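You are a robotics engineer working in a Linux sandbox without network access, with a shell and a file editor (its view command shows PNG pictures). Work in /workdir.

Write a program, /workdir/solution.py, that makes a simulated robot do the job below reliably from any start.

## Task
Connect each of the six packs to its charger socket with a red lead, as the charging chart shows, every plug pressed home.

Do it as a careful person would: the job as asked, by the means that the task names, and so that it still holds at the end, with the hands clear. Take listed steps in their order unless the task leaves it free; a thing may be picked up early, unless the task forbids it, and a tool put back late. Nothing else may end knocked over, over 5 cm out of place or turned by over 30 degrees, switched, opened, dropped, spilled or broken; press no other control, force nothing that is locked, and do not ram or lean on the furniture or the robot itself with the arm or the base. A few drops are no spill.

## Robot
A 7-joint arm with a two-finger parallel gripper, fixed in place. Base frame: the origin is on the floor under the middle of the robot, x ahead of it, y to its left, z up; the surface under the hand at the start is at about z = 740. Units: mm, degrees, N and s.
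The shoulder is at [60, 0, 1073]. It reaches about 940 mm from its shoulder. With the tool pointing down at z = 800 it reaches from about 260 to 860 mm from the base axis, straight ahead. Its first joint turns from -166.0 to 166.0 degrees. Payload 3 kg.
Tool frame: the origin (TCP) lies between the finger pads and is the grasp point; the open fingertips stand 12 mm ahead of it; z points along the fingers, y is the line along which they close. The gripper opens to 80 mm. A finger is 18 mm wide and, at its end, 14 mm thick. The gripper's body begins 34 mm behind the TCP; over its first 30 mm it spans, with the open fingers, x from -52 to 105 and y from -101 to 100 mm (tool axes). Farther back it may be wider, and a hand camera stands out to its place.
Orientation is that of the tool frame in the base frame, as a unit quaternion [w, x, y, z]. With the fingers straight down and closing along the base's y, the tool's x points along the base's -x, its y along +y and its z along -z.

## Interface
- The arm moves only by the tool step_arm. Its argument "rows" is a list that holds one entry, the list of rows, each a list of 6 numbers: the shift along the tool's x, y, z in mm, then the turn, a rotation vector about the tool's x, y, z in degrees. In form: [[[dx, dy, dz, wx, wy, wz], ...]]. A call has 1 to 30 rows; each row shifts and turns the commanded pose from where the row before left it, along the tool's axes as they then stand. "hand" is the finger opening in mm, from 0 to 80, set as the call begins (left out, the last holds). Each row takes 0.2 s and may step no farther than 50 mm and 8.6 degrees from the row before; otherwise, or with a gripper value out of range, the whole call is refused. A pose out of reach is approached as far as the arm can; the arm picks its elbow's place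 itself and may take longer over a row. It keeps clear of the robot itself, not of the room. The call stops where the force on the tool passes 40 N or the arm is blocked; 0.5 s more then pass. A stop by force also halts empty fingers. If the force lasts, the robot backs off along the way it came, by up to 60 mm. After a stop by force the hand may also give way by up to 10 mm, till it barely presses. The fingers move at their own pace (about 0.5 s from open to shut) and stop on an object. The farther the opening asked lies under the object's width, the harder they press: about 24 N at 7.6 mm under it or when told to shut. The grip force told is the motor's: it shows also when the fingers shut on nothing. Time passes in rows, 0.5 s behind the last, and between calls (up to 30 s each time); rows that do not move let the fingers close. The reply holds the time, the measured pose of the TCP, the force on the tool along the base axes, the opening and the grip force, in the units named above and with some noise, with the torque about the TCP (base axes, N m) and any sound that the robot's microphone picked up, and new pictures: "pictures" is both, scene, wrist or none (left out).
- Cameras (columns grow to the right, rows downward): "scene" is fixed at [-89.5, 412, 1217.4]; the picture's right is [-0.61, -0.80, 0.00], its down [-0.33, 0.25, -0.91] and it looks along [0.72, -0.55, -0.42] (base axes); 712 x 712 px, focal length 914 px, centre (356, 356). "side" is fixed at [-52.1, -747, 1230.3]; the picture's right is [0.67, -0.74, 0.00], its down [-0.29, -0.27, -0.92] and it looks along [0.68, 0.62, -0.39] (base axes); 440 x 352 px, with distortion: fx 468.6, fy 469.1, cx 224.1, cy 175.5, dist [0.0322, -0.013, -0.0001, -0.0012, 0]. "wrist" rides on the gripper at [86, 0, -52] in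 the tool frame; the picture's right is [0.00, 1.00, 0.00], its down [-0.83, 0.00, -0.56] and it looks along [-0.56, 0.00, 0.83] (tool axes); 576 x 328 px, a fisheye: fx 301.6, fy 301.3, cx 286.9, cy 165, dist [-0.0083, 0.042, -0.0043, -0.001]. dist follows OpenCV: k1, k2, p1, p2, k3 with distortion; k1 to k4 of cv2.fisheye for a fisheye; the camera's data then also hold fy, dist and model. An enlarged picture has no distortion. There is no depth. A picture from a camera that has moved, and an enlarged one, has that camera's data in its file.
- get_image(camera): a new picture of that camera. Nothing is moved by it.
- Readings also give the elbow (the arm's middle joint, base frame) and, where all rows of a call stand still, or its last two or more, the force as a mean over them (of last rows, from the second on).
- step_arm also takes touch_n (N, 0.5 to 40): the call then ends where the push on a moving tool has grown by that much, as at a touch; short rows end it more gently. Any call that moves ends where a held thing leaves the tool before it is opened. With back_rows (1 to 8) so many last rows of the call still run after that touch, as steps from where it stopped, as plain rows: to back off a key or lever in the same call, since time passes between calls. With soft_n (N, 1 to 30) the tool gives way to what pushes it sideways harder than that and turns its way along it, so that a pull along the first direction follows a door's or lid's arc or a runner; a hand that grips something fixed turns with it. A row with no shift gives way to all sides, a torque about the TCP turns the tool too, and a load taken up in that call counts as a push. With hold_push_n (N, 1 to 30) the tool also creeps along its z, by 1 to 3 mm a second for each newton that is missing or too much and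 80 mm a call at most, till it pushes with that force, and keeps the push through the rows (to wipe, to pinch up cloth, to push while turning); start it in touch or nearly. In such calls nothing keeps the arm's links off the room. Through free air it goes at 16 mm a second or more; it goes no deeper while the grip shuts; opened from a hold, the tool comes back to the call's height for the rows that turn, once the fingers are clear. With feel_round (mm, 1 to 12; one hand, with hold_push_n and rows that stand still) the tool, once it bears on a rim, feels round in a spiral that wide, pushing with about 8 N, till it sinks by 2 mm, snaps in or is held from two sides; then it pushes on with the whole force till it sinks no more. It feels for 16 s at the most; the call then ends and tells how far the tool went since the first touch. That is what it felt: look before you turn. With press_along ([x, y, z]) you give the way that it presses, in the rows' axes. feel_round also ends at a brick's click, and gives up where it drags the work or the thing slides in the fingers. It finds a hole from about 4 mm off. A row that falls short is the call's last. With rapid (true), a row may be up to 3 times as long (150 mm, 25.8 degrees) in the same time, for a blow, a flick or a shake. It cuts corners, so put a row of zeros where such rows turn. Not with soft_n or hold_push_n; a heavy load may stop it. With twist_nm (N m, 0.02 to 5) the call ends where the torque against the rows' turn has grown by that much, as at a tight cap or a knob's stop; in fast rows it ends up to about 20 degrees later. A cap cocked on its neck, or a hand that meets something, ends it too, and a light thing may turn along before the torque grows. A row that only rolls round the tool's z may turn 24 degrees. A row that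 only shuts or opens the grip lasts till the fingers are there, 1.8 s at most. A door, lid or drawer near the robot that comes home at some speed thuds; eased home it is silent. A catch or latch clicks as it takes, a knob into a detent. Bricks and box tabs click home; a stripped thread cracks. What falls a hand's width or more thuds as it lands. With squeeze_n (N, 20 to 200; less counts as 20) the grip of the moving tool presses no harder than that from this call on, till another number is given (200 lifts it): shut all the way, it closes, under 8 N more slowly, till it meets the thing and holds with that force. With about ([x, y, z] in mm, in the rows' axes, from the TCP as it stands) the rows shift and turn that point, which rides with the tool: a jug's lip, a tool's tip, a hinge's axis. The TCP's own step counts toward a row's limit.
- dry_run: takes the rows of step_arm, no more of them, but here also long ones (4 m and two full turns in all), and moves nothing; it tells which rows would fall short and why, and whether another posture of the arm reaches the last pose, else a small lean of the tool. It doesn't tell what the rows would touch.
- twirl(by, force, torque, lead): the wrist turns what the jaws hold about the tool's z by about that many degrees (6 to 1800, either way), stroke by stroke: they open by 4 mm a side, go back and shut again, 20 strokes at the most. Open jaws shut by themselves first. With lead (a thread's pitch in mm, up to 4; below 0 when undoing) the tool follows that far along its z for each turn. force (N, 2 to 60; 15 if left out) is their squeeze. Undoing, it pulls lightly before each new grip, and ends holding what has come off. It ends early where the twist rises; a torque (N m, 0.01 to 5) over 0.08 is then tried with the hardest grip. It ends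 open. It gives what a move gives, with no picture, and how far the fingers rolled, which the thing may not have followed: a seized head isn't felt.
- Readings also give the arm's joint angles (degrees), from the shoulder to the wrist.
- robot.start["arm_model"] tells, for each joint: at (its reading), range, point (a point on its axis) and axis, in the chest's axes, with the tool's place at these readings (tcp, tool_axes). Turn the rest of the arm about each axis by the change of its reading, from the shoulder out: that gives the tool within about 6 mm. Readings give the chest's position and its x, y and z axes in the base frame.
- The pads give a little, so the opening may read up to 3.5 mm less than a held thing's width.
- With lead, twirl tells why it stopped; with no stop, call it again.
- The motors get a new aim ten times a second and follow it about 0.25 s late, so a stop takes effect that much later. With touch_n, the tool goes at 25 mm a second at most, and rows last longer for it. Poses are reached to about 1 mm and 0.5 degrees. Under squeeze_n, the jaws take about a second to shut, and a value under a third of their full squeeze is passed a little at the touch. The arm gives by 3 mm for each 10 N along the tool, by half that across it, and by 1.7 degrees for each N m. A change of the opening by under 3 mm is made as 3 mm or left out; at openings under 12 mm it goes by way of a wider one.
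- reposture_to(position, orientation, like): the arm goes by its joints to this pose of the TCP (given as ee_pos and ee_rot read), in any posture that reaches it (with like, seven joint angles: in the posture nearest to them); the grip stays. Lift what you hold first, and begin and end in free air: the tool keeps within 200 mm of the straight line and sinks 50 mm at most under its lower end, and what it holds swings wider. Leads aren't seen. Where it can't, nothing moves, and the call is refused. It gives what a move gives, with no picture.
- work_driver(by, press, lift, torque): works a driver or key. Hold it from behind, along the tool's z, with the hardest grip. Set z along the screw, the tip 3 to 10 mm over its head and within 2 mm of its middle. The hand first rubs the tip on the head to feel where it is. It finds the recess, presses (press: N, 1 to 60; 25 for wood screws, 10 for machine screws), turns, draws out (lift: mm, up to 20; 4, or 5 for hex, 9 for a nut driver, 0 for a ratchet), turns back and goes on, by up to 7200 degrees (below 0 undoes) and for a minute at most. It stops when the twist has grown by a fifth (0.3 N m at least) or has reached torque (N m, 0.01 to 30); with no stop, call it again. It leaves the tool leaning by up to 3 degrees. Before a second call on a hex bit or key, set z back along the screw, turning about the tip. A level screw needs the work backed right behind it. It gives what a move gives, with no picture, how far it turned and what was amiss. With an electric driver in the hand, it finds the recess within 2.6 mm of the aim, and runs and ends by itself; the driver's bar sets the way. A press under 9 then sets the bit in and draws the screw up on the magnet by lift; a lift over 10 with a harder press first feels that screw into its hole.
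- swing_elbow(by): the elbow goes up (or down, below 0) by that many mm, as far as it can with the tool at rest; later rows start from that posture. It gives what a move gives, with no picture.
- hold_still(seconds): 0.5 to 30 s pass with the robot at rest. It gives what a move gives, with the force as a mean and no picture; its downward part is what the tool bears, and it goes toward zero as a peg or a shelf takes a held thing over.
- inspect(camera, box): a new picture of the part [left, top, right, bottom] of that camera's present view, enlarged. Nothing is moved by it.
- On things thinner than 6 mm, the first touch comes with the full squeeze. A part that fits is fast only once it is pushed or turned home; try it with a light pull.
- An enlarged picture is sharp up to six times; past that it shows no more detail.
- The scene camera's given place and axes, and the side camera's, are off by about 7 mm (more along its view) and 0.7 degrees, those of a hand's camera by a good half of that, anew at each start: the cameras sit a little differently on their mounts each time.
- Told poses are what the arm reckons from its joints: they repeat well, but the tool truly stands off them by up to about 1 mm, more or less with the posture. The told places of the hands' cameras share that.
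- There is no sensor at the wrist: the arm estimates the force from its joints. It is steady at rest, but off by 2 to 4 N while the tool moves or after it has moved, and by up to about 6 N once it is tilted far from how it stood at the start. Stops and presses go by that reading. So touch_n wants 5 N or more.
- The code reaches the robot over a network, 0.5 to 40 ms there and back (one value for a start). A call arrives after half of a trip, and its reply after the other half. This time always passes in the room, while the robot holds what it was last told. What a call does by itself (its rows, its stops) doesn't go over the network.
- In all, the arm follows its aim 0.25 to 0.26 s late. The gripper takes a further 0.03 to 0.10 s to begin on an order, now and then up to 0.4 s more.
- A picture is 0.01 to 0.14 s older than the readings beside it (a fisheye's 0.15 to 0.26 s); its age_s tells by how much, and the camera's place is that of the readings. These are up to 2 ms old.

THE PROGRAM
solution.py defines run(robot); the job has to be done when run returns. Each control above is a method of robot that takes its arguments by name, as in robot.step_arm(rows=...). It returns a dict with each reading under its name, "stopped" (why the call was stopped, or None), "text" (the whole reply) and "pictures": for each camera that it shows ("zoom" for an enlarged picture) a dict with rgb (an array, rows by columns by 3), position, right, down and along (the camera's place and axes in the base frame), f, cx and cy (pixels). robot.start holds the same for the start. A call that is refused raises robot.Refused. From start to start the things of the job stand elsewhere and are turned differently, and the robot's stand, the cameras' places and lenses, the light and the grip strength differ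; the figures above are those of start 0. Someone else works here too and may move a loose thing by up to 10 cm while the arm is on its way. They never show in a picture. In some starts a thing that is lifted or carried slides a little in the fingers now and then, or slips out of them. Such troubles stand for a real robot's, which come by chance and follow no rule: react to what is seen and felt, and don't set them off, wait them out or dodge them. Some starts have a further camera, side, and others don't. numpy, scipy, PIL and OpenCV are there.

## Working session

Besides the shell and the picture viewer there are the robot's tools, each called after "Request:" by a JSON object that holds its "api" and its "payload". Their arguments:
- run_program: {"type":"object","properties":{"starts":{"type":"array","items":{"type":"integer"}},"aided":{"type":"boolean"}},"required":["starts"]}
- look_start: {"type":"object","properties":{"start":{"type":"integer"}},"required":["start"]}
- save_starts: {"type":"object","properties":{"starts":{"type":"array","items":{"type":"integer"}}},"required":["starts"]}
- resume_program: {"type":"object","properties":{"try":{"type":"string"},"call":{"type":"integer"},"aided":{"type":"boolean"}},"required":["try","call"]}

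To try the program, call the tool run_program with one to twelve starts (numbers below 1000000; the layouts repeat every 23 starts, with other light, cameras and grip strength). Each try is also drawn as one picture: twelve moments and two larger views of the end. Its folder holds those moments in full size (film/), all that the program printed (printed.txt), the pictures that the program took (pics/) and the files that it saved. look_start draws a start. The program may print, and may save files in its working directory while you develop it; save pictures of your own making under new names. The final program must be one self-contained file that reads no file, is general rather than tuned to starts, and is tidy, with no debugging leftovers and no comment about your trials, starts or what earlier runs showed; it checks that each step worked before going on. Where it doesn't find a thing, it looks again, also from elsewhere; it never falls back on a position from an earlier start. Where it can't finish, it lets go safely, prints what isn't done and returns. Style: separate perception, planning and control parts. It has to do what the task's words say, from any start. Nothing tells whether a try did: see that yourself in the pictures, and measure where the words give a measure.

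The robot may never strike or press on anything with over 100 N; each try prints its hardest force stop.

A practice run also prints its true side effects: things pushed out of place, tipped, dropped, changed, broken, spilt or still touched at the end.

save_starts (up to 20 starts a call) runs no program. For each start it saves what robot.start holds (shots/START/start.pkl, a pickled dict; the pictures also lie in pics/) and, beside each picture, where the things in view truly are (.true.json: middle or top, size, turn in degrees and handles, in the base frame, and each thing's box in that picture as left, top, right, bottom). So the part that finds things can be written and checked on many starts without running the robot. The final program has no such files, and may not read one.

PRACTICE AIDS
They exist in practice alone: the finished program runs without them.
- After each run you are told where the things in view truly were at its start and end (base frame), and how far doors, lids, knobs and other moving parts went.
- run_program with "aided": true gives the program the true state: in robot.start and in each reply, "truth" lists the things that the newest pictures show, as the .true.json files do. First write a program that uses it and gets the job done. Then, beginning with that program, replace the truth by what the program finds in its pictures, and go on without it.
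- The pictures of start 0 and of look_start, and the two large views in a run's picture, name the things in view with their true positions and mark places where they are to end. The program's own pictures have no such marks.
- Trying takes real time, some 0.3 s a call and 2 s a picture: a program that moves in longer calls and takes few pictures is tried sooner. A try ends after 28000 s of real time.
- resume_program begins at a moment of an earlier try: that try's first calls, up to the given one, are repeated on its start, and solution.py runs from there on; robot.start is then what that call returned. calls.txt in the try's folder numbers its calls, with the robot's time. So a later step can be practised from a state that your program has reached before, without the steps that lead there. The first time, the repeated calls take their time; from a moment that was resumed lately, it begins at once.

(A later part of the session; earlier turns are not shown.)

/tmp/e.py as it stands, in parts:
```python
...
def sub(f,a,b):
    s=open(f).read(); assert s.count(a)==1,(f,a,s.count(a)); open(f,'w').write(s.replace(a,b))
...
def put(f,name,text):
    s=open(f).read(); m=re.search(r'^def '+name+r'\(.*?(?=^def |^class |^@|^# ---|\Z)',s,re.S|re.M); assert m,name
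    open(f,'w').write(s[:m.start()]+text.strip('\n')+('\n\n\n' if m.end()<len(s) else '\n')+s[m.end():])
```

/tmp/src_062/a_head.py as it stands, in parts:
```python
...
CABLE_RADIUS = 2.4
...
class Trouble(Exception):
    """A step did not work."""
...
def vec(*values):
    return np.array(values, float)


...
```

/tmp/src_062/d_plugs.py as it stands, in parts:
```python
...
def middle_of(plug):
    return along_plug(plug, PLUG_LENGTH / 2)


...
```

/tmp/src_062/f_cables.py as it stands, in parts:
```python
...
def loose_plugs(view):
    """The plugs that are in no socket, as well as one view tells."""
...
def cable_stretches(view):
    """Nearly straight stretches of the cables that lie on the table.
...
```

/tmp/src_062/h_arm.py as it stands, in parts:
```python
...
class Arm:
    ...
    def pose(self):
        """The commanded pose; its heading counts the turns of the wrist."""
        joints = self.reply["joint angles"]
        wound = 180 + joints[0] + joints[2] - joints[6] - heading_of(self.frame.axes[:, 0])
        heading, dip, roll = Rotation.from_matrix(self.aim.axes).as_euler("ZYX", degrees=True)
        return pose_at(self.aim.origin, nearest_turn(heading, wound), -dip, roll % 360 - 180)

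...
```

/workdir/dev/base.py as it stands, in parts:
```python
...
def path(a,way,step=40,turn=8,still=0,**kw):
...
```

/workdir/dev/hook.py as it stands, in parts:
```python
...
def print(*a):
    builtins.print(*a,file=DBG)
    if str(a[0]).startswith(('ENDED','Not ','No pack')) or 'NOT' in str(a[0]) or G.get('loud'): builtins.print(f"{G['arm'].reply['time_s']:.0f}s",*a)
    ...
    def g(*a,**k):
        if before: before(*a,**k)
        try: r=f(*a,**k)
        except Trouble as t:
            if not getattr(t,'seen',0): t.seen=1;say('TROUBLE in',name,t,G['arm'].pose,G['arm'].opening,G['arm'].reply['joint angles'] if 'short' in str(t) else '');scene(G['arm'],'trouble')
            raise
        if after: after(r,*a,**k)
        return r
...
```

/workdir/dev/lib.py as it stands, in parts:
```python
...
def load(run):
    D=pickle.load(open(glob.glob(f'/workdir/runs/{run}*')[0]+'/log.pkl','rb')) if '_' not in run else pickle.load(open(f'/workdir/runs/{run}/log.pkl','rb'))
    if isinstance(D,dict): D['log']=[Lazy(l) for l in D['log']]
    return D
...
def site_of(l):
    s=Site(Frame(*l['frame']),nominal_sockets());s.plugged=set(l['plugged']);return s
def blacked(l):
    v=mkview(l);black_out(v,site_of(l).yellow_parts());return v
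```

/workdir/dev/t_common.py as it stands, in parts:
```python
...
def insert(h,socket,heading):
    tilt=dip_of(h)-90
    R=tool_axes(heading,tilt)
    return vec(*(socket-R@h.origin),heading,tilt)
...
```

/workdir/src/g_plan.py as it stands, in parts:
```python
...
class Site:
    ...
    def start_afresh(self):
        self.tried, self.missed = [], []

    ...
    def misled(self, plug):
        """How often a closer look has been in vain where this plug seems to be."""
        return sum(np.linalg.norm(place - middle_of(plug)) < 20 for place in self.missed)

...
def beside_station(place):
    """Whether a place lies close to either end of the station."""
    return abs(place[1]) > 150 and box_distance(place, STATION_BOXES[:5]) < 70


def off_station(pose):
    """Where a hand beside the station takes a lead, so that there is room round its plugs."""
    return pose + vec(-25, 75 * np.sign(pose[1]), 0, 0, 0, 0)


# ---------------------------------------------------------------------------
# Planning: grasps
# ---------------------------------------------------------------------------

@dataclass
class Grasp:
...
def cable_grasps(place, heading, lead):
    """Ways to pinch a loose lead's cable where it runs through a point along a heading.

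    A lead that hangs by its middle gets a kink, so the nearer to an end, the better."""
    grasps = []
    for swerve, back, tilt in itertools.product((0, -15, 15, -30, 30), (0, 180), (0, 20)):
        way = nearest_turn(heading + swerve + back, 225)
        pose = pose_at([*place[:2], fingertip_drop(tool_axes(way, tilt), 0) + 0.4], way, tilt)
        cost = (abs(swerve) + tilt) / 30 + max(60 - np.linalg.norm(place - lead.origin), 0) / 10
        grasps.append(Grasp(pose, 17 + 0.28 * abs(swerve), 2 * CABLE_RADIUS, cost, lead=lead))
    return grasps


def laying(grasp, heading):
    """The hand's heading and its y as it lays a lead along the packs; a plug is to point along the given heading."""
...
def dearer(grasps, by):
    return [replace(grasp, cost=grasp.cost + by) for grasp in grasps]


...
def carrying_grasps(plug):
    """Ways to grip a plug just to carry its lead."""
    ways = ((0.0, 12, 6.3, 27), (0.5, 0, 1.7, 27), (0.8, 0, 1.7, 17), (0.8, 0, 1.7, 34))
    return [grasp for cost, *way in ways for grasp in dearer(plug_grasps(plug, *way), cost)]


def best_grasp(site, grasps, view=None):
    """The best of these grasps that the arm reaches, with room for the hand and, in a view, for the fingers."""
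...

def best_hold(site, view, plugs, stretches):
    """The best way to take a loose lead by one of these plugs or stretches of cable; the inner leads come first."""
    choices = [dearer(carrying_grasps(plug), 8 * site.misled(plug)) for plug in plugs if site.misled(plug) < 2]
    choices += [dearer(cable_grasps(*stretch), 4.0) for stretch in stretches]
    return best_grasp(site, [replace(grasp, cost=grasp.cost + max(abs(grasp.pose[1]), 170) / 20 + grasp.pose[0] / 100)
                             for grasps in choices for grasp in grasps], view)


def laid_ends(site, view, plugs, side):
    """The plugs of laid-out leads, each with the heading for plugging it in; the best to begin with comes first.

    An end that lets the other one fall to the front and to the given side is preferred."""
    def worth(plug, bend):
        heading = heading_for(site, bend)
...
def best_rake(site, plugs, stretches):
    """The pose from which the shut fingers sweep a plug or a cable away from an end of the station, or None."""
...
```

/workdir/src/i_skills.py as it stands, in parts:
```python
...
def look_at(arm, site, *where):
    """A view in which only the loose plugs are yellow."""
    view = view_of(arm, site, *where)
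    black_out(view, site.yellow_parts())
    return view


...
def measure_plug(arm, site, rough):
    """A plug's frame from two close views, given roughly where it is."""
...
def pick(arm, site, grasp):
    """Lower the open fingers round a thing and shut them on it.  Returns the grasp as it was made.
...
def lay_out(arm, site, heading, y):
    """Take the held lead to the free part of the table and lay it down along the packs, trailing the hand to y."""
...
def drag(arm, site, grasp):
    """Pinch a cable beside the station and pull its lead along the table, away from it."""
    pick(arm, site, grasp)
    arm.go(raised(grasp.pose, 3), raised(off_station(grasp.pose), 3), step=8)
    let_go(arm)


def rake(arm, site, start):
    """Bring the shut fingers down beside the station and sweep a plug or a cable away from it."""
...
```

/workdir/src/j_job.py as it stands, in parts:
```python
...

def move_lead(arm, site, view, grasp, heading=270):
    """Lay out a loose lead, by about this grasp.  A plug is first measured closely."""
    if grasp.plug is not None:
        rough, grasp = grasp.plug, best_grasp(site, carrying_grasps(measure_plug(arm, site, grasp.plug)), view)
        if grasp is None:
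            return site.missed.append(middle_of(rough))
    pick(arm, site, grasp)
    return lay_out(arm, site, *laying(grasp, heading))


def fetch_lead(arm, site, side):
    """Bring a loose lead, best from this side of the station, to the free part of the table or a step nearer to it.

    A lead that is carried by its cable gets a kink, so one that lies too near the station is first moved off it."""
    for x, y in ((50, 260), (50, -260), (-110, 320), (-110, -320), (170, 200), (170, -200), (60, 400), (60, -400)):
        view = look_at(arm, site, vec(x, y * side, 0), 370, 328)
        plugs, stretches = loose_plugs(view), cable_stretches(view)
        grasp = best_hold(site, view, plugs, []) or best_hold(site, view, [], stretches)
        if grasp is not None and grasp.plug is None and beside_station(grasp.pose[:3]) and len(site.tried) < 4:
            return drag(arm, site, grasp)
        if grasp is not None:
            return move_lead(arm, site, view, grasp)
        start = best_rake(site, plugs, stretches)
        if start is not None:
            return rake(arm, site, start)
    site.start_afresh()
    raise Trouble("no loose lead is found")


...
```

View /workdir/v/a.png

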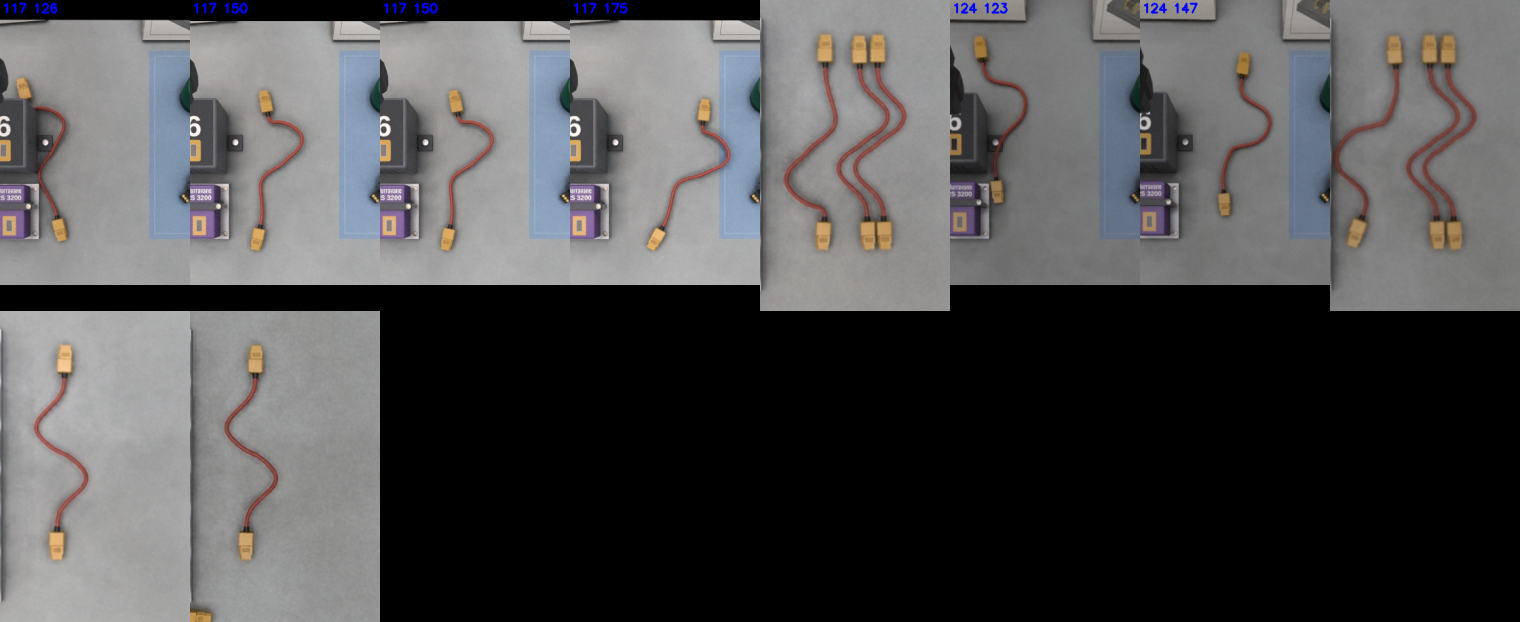

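```bash
cd /workdir; python3 - <<'E'
import sys; sys.path.insert(0,'dev')
from e import *
put('src/j_job.py','move_lead','''
def move_lead(arm, site, view, grasp, heading=270):
    """Lay out a loose lead by about this grasp, or only drag it clear.  A plug is first measured closely."""
    if grasp.plug is not None:
        rough, grasp = grasp.plug, best_grasp(site, carrying_grasps(measure_plug(arm, site, grasp.plug)), view)
        if grasp is None:
            return site.missed.append(middle_of(rough))
    elif is_for_dragging(site, grasp.pose[:3]):
        return drag(arm, site, grasp)
    pick(arm, site, grasp)
    return lay_out(arm, site, *laying(grasp, heading))
''')
put('src/j_job.py','fetch_lead','''
def fetch_lead(arm, site, side):
    """Bring a loose lead, best from this side of the station, to the free part of the table or a step nearer to it."""
    for x, y in ((50, 260), (50, -260), (-110, 320), (-110, -320), (170, 200), (170, -200), (60, 400), (60, -400)):
        view = look_at(arm, site, vec(x, y * side, 0), 370, 328)
        plugs, stretches = loose_plugs(view), cable_stretches(view)
        grasp = best_hold(site, view, plugs, stretches)
        if grasp is not None:
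            return move_lead(arm, site, view, grasp)
        start = best_rake(site, plugs, stretches)
        if start is not None:
            return rake(arm, site, start)
    site.start_afresh()
    raise Trouble("no loose lead is found")
''')
put('src/g_plan.py','off_station','''
def off_station(pose):
    """Where a hand beside the station takes a lead, so that there is room round its plugs."""
    return pose + vec(-35, min(75, 280 - abs(pose[1])) * np.sign(pose[1]), 0, 0, 0, 0)


def is_for_dragging(site, place):
    """Whether a loose lead that is pinched here is only to be dragged clear of the station, not carried."""
    return beside_station(place) and len(site.tried) < 4
''')
sub('src/g_plan.py','''    """Ways to pinch a loose lead's cable where it runs through a point along a heading.

    A lead that hangs by its middle gets a kink, so the nearer to an end, the better."""''','''    """Ways to pinch a loose lead's cable where it runs through a point along a heading."""''')
sub('src/g_plan.py','''        cost = (abs(swerve) + tilt) / 30 + max(60 - np.linalg.norm(place - lead.origin), 0) / 10
        grasps.append(Grasp(pose, 17 + 0.28 * abs(swerve), 2 * CABLE_RADIUS, cost, lead=lead))''','''        grasps.append(Grasp(pose, 17 + 0.28 * abs(swerve), 2 * CABLE_RADIUS, (abs(swerve) + tilt) / 30, lead=lead))''')
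put('src/g_plan.py','best_hold','''
def best_hold(site, view, plugs, stretches):
    """The best way to take a loose lead by one of these plugs or stretches of cable.

    The inner leads come first: the station may have bent them, which matters least while few leads are in.
    A lead that is carried by its cable gets a kink, the worse the nearer to its middle, so that comes last."""
    choices = [dearer(carrying_grasps(plug), 8 * site.misled(plug)) for plug in plugs if site.misled(plug) < 2]
    for place, heading, lead in stretches:
        kink = 10 + max(60 - np.linalg.norm(place - lead.origin), 0) / 10
        choices.append(dearer(cable_grasps(place, heading, lead), 2 if is_for_dragging(site, place) else kink))
    return best_grasp(site, [replace(grasp, cost=grasp.cost + max(abs(grasp.pose[1]), 170) / 20 + grasp.pose[0] / 100)
                             for grasps in choices for grasp in grasps], view)
''')
E
cat > /tmp/t3.py <<'E'
exec(open('/workdir/dev/lib.py').read())
from multiprocessing import Pool
import re
seen={}
for d in sorted(glob.glob('runs/05[7-9]_start*')): seen[int(d.split('start')[1])%23]=d[5:]
def f(k):
    run=seen[k];out=f'{k:2d} {run[9:]}'
    L=[l for l in load(run)['log'] if l['tag']=='fetch_lead'][:6]
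    for l in L:
        v=blacked(l);site=site_of(l);g=best_hold(site,v,loose_plugs(v),cable_stretches(v))
        out+=' | '+('none' if g is None else ('p' if g.plug is not None else 'DRAG' if is_for_dragging(site,g.pose[:3]) else 'HANG')+f'{g.pose[0]:.0f},{g.pose[1]:.0f}')
    return out
with Pool(4) as p: print('\n'.join(p.map(f,sorted(seen))))
E
time python3 /tmp/t3.py
```

```text
 0 115 | p51,191 | p214,209 | DRAG202,-210 | p-64,287 | p17,-329
 1 139 | p-53,229 | p-74,-226 | p8,232 | p-0,-228 | p210,204 | p-39,-285
 2 117 | p-4,198 | p34,-243 | p12,249 | DRAG168,-171 | p61,262 | DRAG165,-178
 3 141 | p5,245 | p49,323 | p-6,-205 | none | p12,203 | p26,-275
 4 119 | p10,239 | DRAG72,179 | DRAG93,-192 | DRAG69,173 | p-13,-303
 5 120 | p192,-175 | p-64,264 | p52,238 | p-10,-338
 6 121 | p-52,-215 | p2,-331 | DRAG32,207 | none | p101,309
 7 122 | p216,164 | p8,-201 | p-50,279 | p-42,-272 | p29,337 | p87,-309
 8 123 | p191,160 | p242,-142 | p10,230 | p-6,-239 | p-127,284 | p64,-220
 9 124 | p34,-249 | p229,137 | DRAG138,-186 | p106,325 | DRAG145,-193
10 148 | p-96,-242 | p204,163 | p1,-239 | p-24,279 | DRAG78,-184
11 149 | p-61,256 | p-61,-218 | p-25,-297 | p-59,263 | none | p43,322
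12 150 | p1,240 | p-60,-239 | p198,200 | p159,303 | p-60,-303
13 128 | p-65,-243 | p37,-318 | p229,248 | none | p163,303
14 152 | p29,-228 | p-53,232 | p51,-323 | p-21,310 | none | p-3,-201
15 153 | p-64,239 | p-81,-222 | DRAG80,186 | p35,-230 | p1,-308 | none
16 131 | p-3,238 | p262,-184 | p-55,297 | p13,-237 | none | p186,198
17 155 | p210,141 | p-127,-244 | p16,227 | p-67,-230 | p68,292 | p-8,-246
18 156 | p4,231 | p193,187 | DRAG81,-207 | p-1,293 | p27,-237
19 134 | p18,-237 | p207,147 | p185,-206 | p76,302 | p5,-317
20 158 | p212,-135 | DRAG175,190 | p-7,-237 | DRAG169,185 | p11,-318
21 159 | p203,149 | p-93,282 | p-103,-217 | p12,-324 | none | p-3,252
22 160 | p193,183 | p6,238 | p-30,-255 | none | p30,329
real	0m57.469s
user	1m40.544s
sys	0m2.909s
```

```bash
cd /workdir && ls && wc -l src/*.py && cat dev/build.sh && cat dev/log.sh
```

```text
__pycache__
dev
pics
runs
shots
solution.py
src
start0
v
  163 src/a_head.py
   98 src/b_view.py
  117 src/c_station.py
  327 src/d_plugs.py
   50 src/e_chart.py
  174 src/f_cables.py
  468 src/g_plan.py
  132 src/h_arm.py
  457 src/i_skills.py
  148 src/j_job.py
 2134 total
#!/bin/bash
# build.sh test.py  -> dev build; build.sh -> final
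cd /workdir
if [ -z "$1" ]; then cat src/*.py > solution.py; else cat src/*.py dev/hook.py "$@" > solution.py; fi
python3 -m py_compile solution.py
#!/bin/bash
# log.sh run [from_s [to_s]] : compact dbg log
grep -v -e "end off" -e pressed -e CAL -e '^Not yet' -e '^Pack ' /workdir/runs/$1/dbg.txt | awk -v a=${2:-0} -v b=${3:-99999} '{if ($1 ~ /^[0-9]+s$/) t=$1+0} t>=a && t<=b' | sed -e 's/  */ /g' -e 's/ err\[[^]]*\]//' -e 's/ tilt[0-9]*//' -e 's/\([0-9]\)\.[0-9]*\([] ]\)/\1\2/g' -e 's/\[ /[/g' -e 's/ \]/]/g' -e "s/ \['snap'\]//" -e 's/ [pc][1-6]:[-0-9.]*\/[0-3]\b//g' -e 's/ dz.*//' -e 's/TROUBLE in /!/' -e 's/\(!\S* .\{22\}\).*/\1/' -e 's/STOP \(.\{48\}\)[^[]*/STOP \1/' | cut -c1-150 | awk '/ held/{printf "%s", " d" $(NF-1) ($NF=="T"?"T":""); next} /peck/{printf "%s", ($2=="True"?" pk":" px"); next} /PACK|CHARGER| pick|!/{printf "%s", " | " $0; next} {printf "\n%s", $0}'; echo
```

```bash
cd /workdir && cat src/g_plan.py
```

```text
# ---------------------------------------------------------------------------
# Planning: where the hand can be
# ---------------------------------------------------------------------------

HAND_BODY = np.concatenate([box_points(low, high, 10) for low, high in (
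    ((-22, -102, -44), (22, 102, -34)), ((-32, -102, -100), (32, 102, -50)),
    ((-52, -20, -95), (-28, 20, -45)), ((73, -16, -70), (100, 16, -42)), ((-45, -45, -160), (45, 45, -100)))])
FINGER = np.concatenate([box_points((-9, 0, -6), (9, 14, 12), 4.5), box_points((-10, 6, -34), (10, 26, -16), 6)])
PAD = box_points((-8.5, 0, -8.5), (8.5, 0, 8.5), 1)


def viewpoint(target, distance, heading, tilt):
    """The pose from which the hand camera looks at a point."""
    return pose_at(target - tool_axes(heading, tilt) @ (CAMERA_AT + distance * CAMERA_ALONG), heading, tilt)


class Site:
    """What is known of the station: its frame, its sockets and which of them hold a plug."""

    def __init__(self, frame, sockets):
        self.frame = frame
        self.sockets = sockets
        self.plugged = set()
        self.unseated = {}  # by socket, how far its plug was last seen to stand off its place
        self.trailing = [1] * 6  # by pack, the side to which its lead's free end was let fall
        self.anchor = None  # where the lead in hand is plugged in, if it is
        self.laid = 0  # how often a lead has been laid out since the last plug went in
        self.tried = []  # the grasps since a lead was last laid out or plugged in
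        self.missed = []  # the places at which a closer look has shown no plug that can be gripped

    def start_afresh(self):
        self.tried, self.missed = [], []

    def note_laid(self):
        self.laid += 1
        self.start_afresh()

    def note_plugged(self, socket):
        self.plugged.add(socket)
        self.unseated.pop(socket, None)
        self.laid = 0
        self.start_afresh()

    def plug_in(self, socket):
        """The frame of a plug that is home in a socket."""
        return Frame(self.sockets[socket] - HOME_DEPTH * UP, turn([0, 0, 90]) @ turn([0, 90, 0]))

    def yellow_parts(self):
        """The corners of boxes round the sockets' frames and the plugs in them."""
        frames = [place + box_points((-14, -9, 0), (14, 9, 1), 99) for place in self.sockets]
        return frames + [self.sockets[k] + box_points((-11, -7.5, 0), (11, 7.5, 26), 99) for k in self.plugged]

    def doubt(self, pose):
        """How often a pose like this one has been tried lately."""
        return sum(np.exp(-np.sum(((pose - tried) / [20, 20, 20, 25, 40, 25]) ** 2)) for tried in self.tried)

    def tries(self, plug):
        """How often the fingers have lately gone for a plug where this one is."""
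        return sum(np.linalg.norm(pose[:3] - middle_of(plug)) < 40 for pose in self.tried)

    def misled(self, plug):
        """How often a closer look has been in vain where this plug seems to be."""
        return sum(np.linalg.norm(place - middle_of(plug)) < 20 for place in self.missed)

    def facing(self, place):
        """The heading at which the hand, at a place, faces the robot."""
        return 180 + heading_of(self.frame.outward(place)) - heading_of(self.frame.axes[:, 0])

    def headings(self, place):
        """The least and the greatest heading that the wrist allows at a place."""
        return self.facing(place) - 110, self.facing(place) + 200

    def reaches(self, pose):
        tool = self.frame.carry(tool_frame(pose))
        wrist = tool.outward([0, 0, -207]) - 88 * towards(heading_of(tool.origin))
        least, greatest = self.headings(pose[:3])
        return (225 < np.linalg.norm(wrist - SHOULDER) < 695 and np.hypot(*tool.origin[:2]) > 285
                and least <= pose[3] <= greatest)

    def room(self, pose, opening):
        """How far the hand keeps off the station and the plugs in it, and its body off the table."""
        fingers = [(FINGER + [0, opening / 2, 0]) * [1, side, 1] for side in (-1, 1)]
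        points = tool_frame(pose).outward(np.concatenate([HAND_BODY] + fingers))
        plugs = [(self.sockets[k] - [13, 10, 0], self.sockets[k] + [13, 10, 33]) for k in self.plugged]
        return min(box_distance(points, STATION_BOXES + plugs).min(), points[:len(HAND_BODY), 2].min() - 3)


def side_of(socket):
    """1 for the sockets in the left half of a row, -1 for the others."""
    return 1 if socket % 6 < 3 else -1


def heading_for(site, bend):
    """The heading at which a lead with this first bend is to be plugged into a pack.

    Its free end has to fall outwards from a free pack, and had better fall to the front, which the bend decides."""
    side = 1 if bend > 0 else -1
    has_pack = any(side_of(pack) == side for pack in range(6) if pack not in site.plugged)
    return 180 + 90 * (side if has_pack else -side)


def next_pack(chart, packs, side=0):
    """Which of these packs to begin with, given the side to which the lead's free end will fall.

    That end should fall outwards, clear of the other plugs.  A lead with a short way to go bulges
    over the sockets next to it, so such leads come last; the others are done from the middle outwards."""
    return min(packs, key=lambda pack: (side_of(pack) == -side, abs(chart[pack] - 6 - pack) < 2, abs(pack - 2.4)))


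def trailing_side(heading):
    """The side to which a lead's free end falls when the lead is plugged in at this heading."""
    return 1 if heading > 180 else -1


def lies_ready(site, plug, heading):
    """Whether a plug points the way that the hand will face.  The oftener it was laid out, the less is asked."""
    in_line = plug.axes[:, 0] @ towards(heading) > 0.75 - 0.45 * max(site.laid - 1, 0)
    return in_line and site.tries(plug) + site.misled(plug) < 2


def in_front(place):
    """Whether a place lies in the free part of the table, between the robot and the packs."""
    return -225 < place[0] < PACK_FRONT - 10 and abs(place[1]) < 215


def beside_station(place):
    """Whether a place lies close to either end of the station."""
    return abs(place[1]) > 150 and box_distance(place, STATION_BOXES[:5]) < 70


def off_station(pose):
    """Where a hand beside the station takes a lead, so that there is room round its plugs."""
    return pose + vec(-35, min(75, 280 - abs(pose[1])) * np.sign(pose[1]), 0, 0, 0, 0)


def is_for_dragging(site, place):
    """Whether a loose lead that is pinched here is only to be dragged clear of the station, not carried."""
    return beside_station(place) and len(site.tried) < 4


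# ---------------------------------------------------------------------------
# Planning: grasps
# ---------------------------------------------------------------------------

@dataclass
class Grasp:
    pose: np.ndarray
    opening: float
    width: float
    cost: float = 0.0
    plug: Frame = None
    lead: Frame = None

    def swept(self):
        """Points just over the table that the fingers stand on or sweep as they shut."""
        strip = box_points((-10, max(self.width / 2 + 3, self.opening / 2 - 3), 0), (10, self.opening / 2 + 15, 0), 2)
        place = tool_frame(self.pose).outward([0, 0, 10])
        return level_frame(*place[:2], 3, self.pose[3]).outward(np.concatenate([strip, strip * [1, -1, 1]]))

    def taken(self):
        """Points of the space that the fingers pass as they come down, or sweep as they shut."""
        block = box_points((-9, self.width / 2, -48), (9, self.opening / 2 + 14, 12), 4)
        return tool_frame(self.pose).outward(np.concatenate([block, block * [1, -1, 1]]))


def fingertip_drop(axes, opening):
    """How far the lowest corner of the fingers lies under the TCP."""
    return abs(axes[2]) @ [9, opening / 2 + 14, 12]


def plug_grasps(plug, least_dip, gap=6.3, behind_tip=27.0, outward=None):
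    """Ways to grip a plug with its nose dipping by at least so much in the hand.

    The hand faces outward, by default the way the nose points, so that the cable leaves it at the back."""
    nose, spot = plug.axes[:, 0], along_plug(plug, behind_tip)
    outward = heading_of(nose) if outward is None else outward
    grasps = []
    for swerve, lean in itertools.product(range(-48, 49, 6), (0, -12, 12, -22, 22)):
        heading = nearest_turn(outward + swerve, 225)
        pitch = np.degrees(np.arctan2(-nose[2], nose @ towards(heading)))
        tilt = np.clip(np.clip(pitch, least_dip, 65) - pitch, -25, STEEPEST_TILT)
        axes = tool_axes(heading, tilt, lean)
        for face, width, most_askew in ((1, PLUG_WIDTH, 18), (2, PLUG_THICKNESS, 30)):
            askew = np.degrees(np.arccos(min(1, abs(axes[:, 1] @ plug.axes[:, face]))))
            if askew > most_askew or pitch + tilt < least_dip - 8:
                continue
            opening = np.ptp(plug.outward(PLUG_CORNERS[1:]) @ axes[:, 1]) + 2 * (gap + PLUG_PARTS[2][5])
            place = spot - axes @ ([-5, 0, 7.5] if least_dip > 30 else [1, 0, 4])
            lift = max(0, fingertip_drop(axes, opening) + 0.4 - place[2])
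            place = place + lift * (UP + 0.25 * towards(heading) - axes[2, 1] * axes[:, 1] * [1, 1, 0])
            if (spot - place) @ axes[:, 2] < 11 + abs(lean) / 8:
                cost = askew / most_askew + abs(swerve) / 60 + (lean / 24) ** 2 + lift / 20 + 0.3 * (face - 1)
                grasps.append(Grasp(pose_at(place, heading, tilt, lean), opening, width, cost, plug))
    return grasps


def cable_grasps(place, heading, lead):
    """Ways to pinch a loose lead's cable where it runs through a point along a heading."""
    grasps = []
    for swerve, back, tilt in itertools.product((0, -15, 15, -30, 30), (0, 180), (0, 20)):
        way = nearest_turn(heading + swerve + back, 225)
        pose = pose_at([*place[:2], fingertip_drop(tool_axes(way, tilt), 0) + 0.4], way, tilt)
        grasps.append(Grasp(pose, 17 + 0.28 * abs(swerve), 2 * CABLE_RADIUS, (abs(swerve) + tilt) / 30, lead=lead))
    return grasps


def laying(grasp, heading):
    """The hand's heading and its y as it lays a lead along the packs; a plug is to point along the given heading."""
    if grasp.lead is None:
        return heading, 110 * towards(heading)[1]
    turns = (90 - heading_of(grasp.lead.axes[:, 0])) % 180 + np.arange(-360, 181, 180)
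    swing = min(turns, key=lambda swing: (not 95 <= grasp.pose[3] + swing <= 345, abs(swing)))
    return grasp.pose[3] + swing, np.clip((turn([0, 0, swing]) @ (grasp.pose[:3] - grasp.lead.origin))[1], -110, 110)


def pinch_grasps(path):
    """Ways to pinch a traced cable; the nearer to its far end, the better."""
    grasps = []
    for back, swerve, tilt in itertools.product(range(2, 19), (0, -20, 20, -40, 40), (0, 20, -15)):
        along = unit(path[-back] - path[-back - 2])
        heading = nearest_turn(heading_of(along + 0.4 * unit(path[-back] - path[0])) + swerve, 225)
        axes = tool_axes(heading, tilt)
        place = path[-back - 1] - axes @ [0, 0, 2]
        place[2] = max(place[2], fingertip_drop(axes, 0) + 0.4)
        cost = back / 4 + (abs(swerve) + abs(tilt)) / 30 + abs(along[2]) ** 3
        grasps.append(Grasp(pose_at(place, heading, tilt), 22, 2 * CABLE_RADIUS, cost))
    return grasps


def dearer(grasps, by):
    return [replace(grasp, cost=grasp.cost + by) for grasp in grasps]


def among(cables, path, grasps, most=1.0):
    """The grasps at the lead along a path, each the dearer the more of other leads is in the fingers' way.

    Those with more than the given share of that way taken up are left out."""
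    shares = [cables.crowding(grasp.taken(), path) for grasp in grasps]
    return [replace(grasp, cost=grasp.cost + 100 * share) for grasp, share in zip(grasps, shares) if share <= most]


def steep_grasps(plug, outward=None):
    """Ways to grip a plug after which it can be stood upright in the fingers."""
    ways = [(0.6, 48, 6.3), (1.6, 48, 2.5)] + ([(0.0, 56, 6.3)] if pitch_of(plug) > 18 else [])
    return [grasp for cost, *way in ways for grasp in dearer(plug_grasps(plug, *way, outward=outward), cost)]


def carrying_grasps(plug):
    """Ways to grip a plug just to carry its lead."""
    ways = ((0.0, 12, 6.3, 27), (0.5, 0, 1.7, 27), (0.8, 0, 1.7, 17), (0.8, 0, 1.7, 34))
    return [grasp for cost, *way in ways for grasp in dearer(plug_grasps(plug, *way), cost)]


def best_grasp(site, grasps, view=None):
    """The best of these grasps that the arm reaches, with room for the hand and, in a view, for the fingers."""
    tight = None
    for grasp in sorted(grasps, key=lambda grasp: grasp.cost + 2.5 * site.doubt(grasp.pose)):
        if (site.reaches(grasp.pose) and site.reaches(at_level(grasp.pose, TRAVEL_HEIGHT))
                and site.doubt(grasp.pose) < 2.2 and (view is None or clutter(view, grasp.swept()) < 0.025)):
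            room = site.room(grasp.pose, grasp.opening)
            if room > 1.5:
                return grasp
            if room > 0.3 and tight is None and site.doubt(grasp.pose) < 1:
                tight = grasp
    return tight


def seated_grasps(site, socket, seat):
    """The ways to grip a plug whose back stands so far off its place in a socket: across its width or its thickness.

    The fingers shut on the socket's middle, which rights the plug one way; the other way they follow its slant.
    A slant that brings the camera down on the row of plugs is dear."""
    tip = site.plug_in(socket).origin + (seat[2] + PLUG_LENGTH - np.sqrt(PLUG_LENGTH ** 2 - seat[:2] @ seat[:2])) * UP
    inward = 90 * side_of(socket)
    grasps = []
    for heading, width in ((180 + inward, PLUG_WIDTH), (180 - inward, PLUG_WIDTH), (180, PLUG_THICKNESS)):
        ahead, aside, _ = seat @ turn([0, 0, heading])
        tilt = -np.degrees(np.arcsin(ahead / PLUG_LENGTH))
        pose = pose_at(tip - tool_axes(heading, tilt) @ [0, 0, SEATED_GRIP], heading, tilt)
        cost = max(-tilt - 3, 0) / 3 if width == PLUG_WIDTH else 0
        grasps.append(Grasp(pose, width + 13 + 2 * abs(aside), width, cost))
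    return grasps


def pressing_grasp(site, cables, socket, seat):
    """The best way to grip a plug that is to be pressed home again, with the fingers clear of the cables."""
    return min(seated_grasps(site, socket, seat), key=lambda grasp: (
        not site.reaches(grasp.pose), grasp.cost + 100 * cables.filling(grasp.taken()) + 2.5 * site.doubt(grasp.pose)))


def grasp_like(site, grasp, plug):
    """The way to grip a plug that has moved which differs least from a grasp; None if the hand has no room."""
    grasps = sorted(steep_grasps(plug, grasp.pose[3]), key=lambda new: new.cost + abs(new.pose[5] - grasp.pose[5]) / 40)
    return next((new for new in grasps if site.reaches(new.pose) and site.room(new.pose, new.opening) > 1), None)


def best_hold(site, view, plugs, stretches):
    """The best way to take a loose lead by one of these plugs or stretches of cable.

    The inner leads come first: the station may have bent them, which matters least while few leads are in.
    A lead that is carried by its cable gets a kink, the worse the nearer to its middle, so that comes last."""
    choices = [dearer(carrying_grasps(plug), 8 * site.misled(plug)) for plug in plugs if site.misled(plug) < 2]
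    for place, heading, lead in stretches:
        kink = 10 + max(60 - np.linalg.norm(place - lead.origin), 0) / 10
        choices.append(dearer(cable_grasps(place, heading, lead), 2 if is_for_dragging(site, place) else kink))
    return best_grasp(site, [replace(grasp, cost=grasp.cost + max(abs(grasp.pose[1]), 170) / 20 + grasp.pose[0] / 100)
                             for grasps in choices for grasp in grasps], view)


def laid_ends(site, view, plugs, side):
    """The plugs of laid-out leads, each with the heading for plugging it in; the best to begin with comes first.

    An end that lets the other one fall to the front and to the given side is preferred."""
    def worth(plug, bend):
        heading = heading_for(site, bend)
        forward = min(abs(bend), 22 + abs(bend) / 20) * (1 if bend * trailing_side(heading) > 0 else 0.5)
        ready = abs(bend) > 10 and lies_ready(site, plug, heading)
        off_line = np.hypot(plug.origin[0] - LAY_OUT_X, max(abs(plug.origin[1]) - 130, 0))
        return forward + 14 * ready + 8 * side * trailing_side(heading) - off_line / 6 - 15 * site.misled(plug)

    ends = [(plug, bend_of(view, plug)) for plug in plugs if in_front(plug.origin) and plug.origin[0] < -70]
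    return [(plug, heading_for(site, bend)) for plug, bend in sorted(ends, key=lambda end: -worth(*end))]


def first_grasp(site, plug):
    """The best way to grip a lead's first plug: across its width, unless it will not lie flat."""
    grasps = steep_grasps(plug)
    flat = best_grasp(site, [grasp for grasp in grasps if grasp.width == PLUG_WIDTH])
    return best_grasp(site, grasps) if flat is None and site.laid > 2 else flat


def second_grasp(site, cables, path, plug):
    """The best way to grip the free plug of a lead that is plugged in; None if there is none, or none has worked."""
    if plug is None or site.tries(plug) > 1:
        return None
    outward = heading_of(plug.axes[:, 0] + 0.5 * unit(plug.origin - site.anchor))
    return best_grasp(site, among(cables, path, steep_grasps(plug, outward), 0.022))


def best_rake(site, plugs, stretches):
    """The pose from which the shut fingers sweep a plug or a cable away from an end of the station, or None."""
    things = [(place, along, CABLE_RADIUS, 0.6) for place, along, _ in stretches]
    things += [(along_plug(plug, behind_tip), heading_of(plug.axes[:, 0]), PLUG_WIDTH / 2, level)
               for plug in plugs for behind_tip in (24, 16, 8) for level in (2.5, 5.7)]
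    best, most = None, -np.inf
    for place, along, radius, level in things:
        side, across = np.sign(place[1]), towards(along + 90)
        if abs(across[1]) < 0.6 or not beside_station(place):
            continue
        inward = -side * np.sign(across[1]) * across
        for swerve, tilt in itertools.product((0, -15, 15, -30, 30), (32, 16, 44)):
            heading = 180 + 90 * side + swerve
            edge = place * [1, 1, 0] + inward * (radius + 3 + 14 * abs(towards(heading) @ towards(along))) + level * UP
            start = pose_at(edge - tool_axes(heading, tilt) @ [-9, 0, 12], heading, tilt)
            end = off_station(start)
            if all(site.reaches(pose) for pose in (start, end, at_level(end, 130))):
                room = site.room(start, 0)
                worth = min(room, 5) - abs(swerve) / 20 - abs(tilt - 28) / 20 + 4 * abs(across[1]) + radius - level
                if room > 1.5 and worth - 3 * site.doubt(start) > most:
                    best, most = start, worth - 3 * site.doubt(start)
    return best


# ---------------------------------------------------------------------------
# Planning: paths with a plug in the hand
# ---------------------------------------------------------------------------

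def swivel_path(held, spot, heading, load):
    """Poses that stand a held plug's tip on a spot of the table and turn the hand upright over it."""
    missing = (93 if dip_of(held) < 93 else 88) - dip_of(held)
    count = int(abs(missing) / 4) + 2
    step = turn([0, -missing / count, 0])
    path = []
    for _ in range(count + 1):
        tilt = max(-30, dip_of(held) - 90)
        axes = tool_axes(heading, tilt)
        under = -(held.outward(PLUG_CORNERS[0]) @ axes[2]).min() + 1
        path.append(pose_at([*(spot[:2] - (axes @ held.origin)[:2]), under - load * GIVE], heading, tilt))
        pad = held.inward(PAD)
        touching = (abs(pad + [GRIP_BEHIND_TIP, 0, 0]) < [8, 8.9, 5.3]).all(1)
        pivot = PAD[touching].mean(0) if touching.any() else vec(-5, 0, 5)
        held = Frame(pivot + step @ (held.origin - pivot), step @ held.axes)
    return path


def free_spot(site, place, heading):
    """A spot of the table in front of the packs, near a place, that the lead reaches and where the hand has room."""
    x, y = np.clip(place[0], -160, -110), np.clip(place[1], -150, 150)
    if any(site.room(pose_at((x, y, 40), heading, tilt), PLUG_WIDTH) < 12 for tilt in (-30, 0)):
        x = min(x, LAY_OUT_X)
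    if site.anchor is not None:
        x = max(x, -145)
        aside = np.sqrt((SPAN * CABLE_LENGTH) ** 2 - x ** 2)
        y = np.clip(y, site.anchor[1] - aside, site.anchor[1] + aside)
    return vec(x, y, 0)


def turned_along(anchor, pose, spot):
    """The upright pose at a spot, turned from a pose by as much as the lead swings round its anchor on the way."""
    swing = nearest_turn(heading_of(spot - anchor) - heading_of(pose[:3] - anchor), 0)
    return pose_at(spot, pose[3] + swing)


def front_place(anchor, azimuth, length):
    """The pose in front of the packs, about this way from the anchor, for a hand that holds so much of its cable."""
    aside = np.clip(anchor[1] + SPAN * length * towards(azimuth)[1], -180, 180) - anchor[1]
    away = vec(-np.sqrt((SPAN * length) ** 2 - aside ** 2), aside, -anchor[2])
    return pose_at(anchor + away, heading_of(away) % 360)


def draw_azimuth(anchor, end, heading, earlier):
    """Which way from its anchor a lead's free end is put down by a hand that has taken it at this heading.

    An end that is in front of the packs already is swung round so that it points away from them.
    As the cable may spring back, each draw differs from the earlier ones."""
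    if not in_front(middle_of(end)):
        return 180 + (45, 5, -35)[earlier % 3] * np.sign(heading - 180)
    askew = nearest_turn(heading_of(end.axes[:, 0]) - heading_of(end.origin - anchor), 0)
    return 180 - np.clip(askew + (0, 20, -20)[earlier % 3], -45, 45)


def swivel_poses(site, place):
    """Where on the table, and at which heading, a plug that is held near a pose may be swivelled; the best first.

    The hand should not face the robot, as its wrist would then have to flip over when it tilts."""
    facing = site.facing(free_spot(site, place, 180))
    ways = sorted(place[3] + np.arange(-90, 91, 10),
                  key=lambda way: abs(way - place[3]) + 3 * max(55 - abs(way - facing), 0))
    return (pose_at(free_spot(site, near, way), way) for way in ways for near in (place, vec(-110, place[1])))


def stands_upright(held):
    return 79 < dip_of(held) < 108 and held.origin[2] > 22


def over_socket(held, socket, heading):
    """The pose that stands a held plug upright with its tip in the mouth of a socket."""
    tilt = dip_of(held) - 90
    return pose_at(socket - tool_axes(heading, tilt) @ held.origin, heading, tilt)


def stirring(mouth, wiggle):
    """Poses that stir a plug in a socket's mouth under a growing load, so that it finds the hole."""
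    rounds = [pose_at((-0.7 - 2.6 * np.sin(a), 1.6 * np.cos(a), -3.5 - a / 4.2), wiggle * np.sin(a / 1.5))
              for a in np.linspace(0, 6 * np.pi, 25)]
    return [mouth + offset for offset in rounds + [pose_at((-1, 0, -8), 0)]]


def tether_height(anchor, place, length=CABLE_LENGTH):
    """How high the TCP may carry a lead that is plugged in at the anchor, with so much cable between them."""
    apart = np.linalg.norm(place[:2] - anchor[:2])
    return min(anchor[2] + 20 + np.sqrt(max((0.633 * length) ** 2 - max(apart - 15, 0) ** 2, 40 ** 2)), 170)


def orbit(anchor, start, goal, length=CABLE_LENGTH):
    """Poses that take a lead's free end round the plugged one, the hand turning along with the lead."""
    ends = [pose[:3] - anchor for pose in (start, goal)]
    first, last = (nearest_turn(heading_of(end), pose[3]) for end, pose in zip(ends, (start, goal)))
    radii = [np.linalg.norm(end[:2]) for end in ends]
    path = []
    for part in np.linspace(0, 1, 13)[1:]:
        azimuth = first + (last - first) * np.interp(part, [0, 0.2, 0.8, 1], [0, 0.08, 0.95, 1])
        place = anchor + towards(azimuth) * np.interp(part, [0, 0.25, 0.7, 1], [radii[0], 55, 55, radii[1]])
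        angles = start[3:] + (goal[3:] - start[3:]) * min(1, part / 0.75)
        path.append(vec(*place[:2], tether_height(anchor, place, length), *angles))
    return path
```

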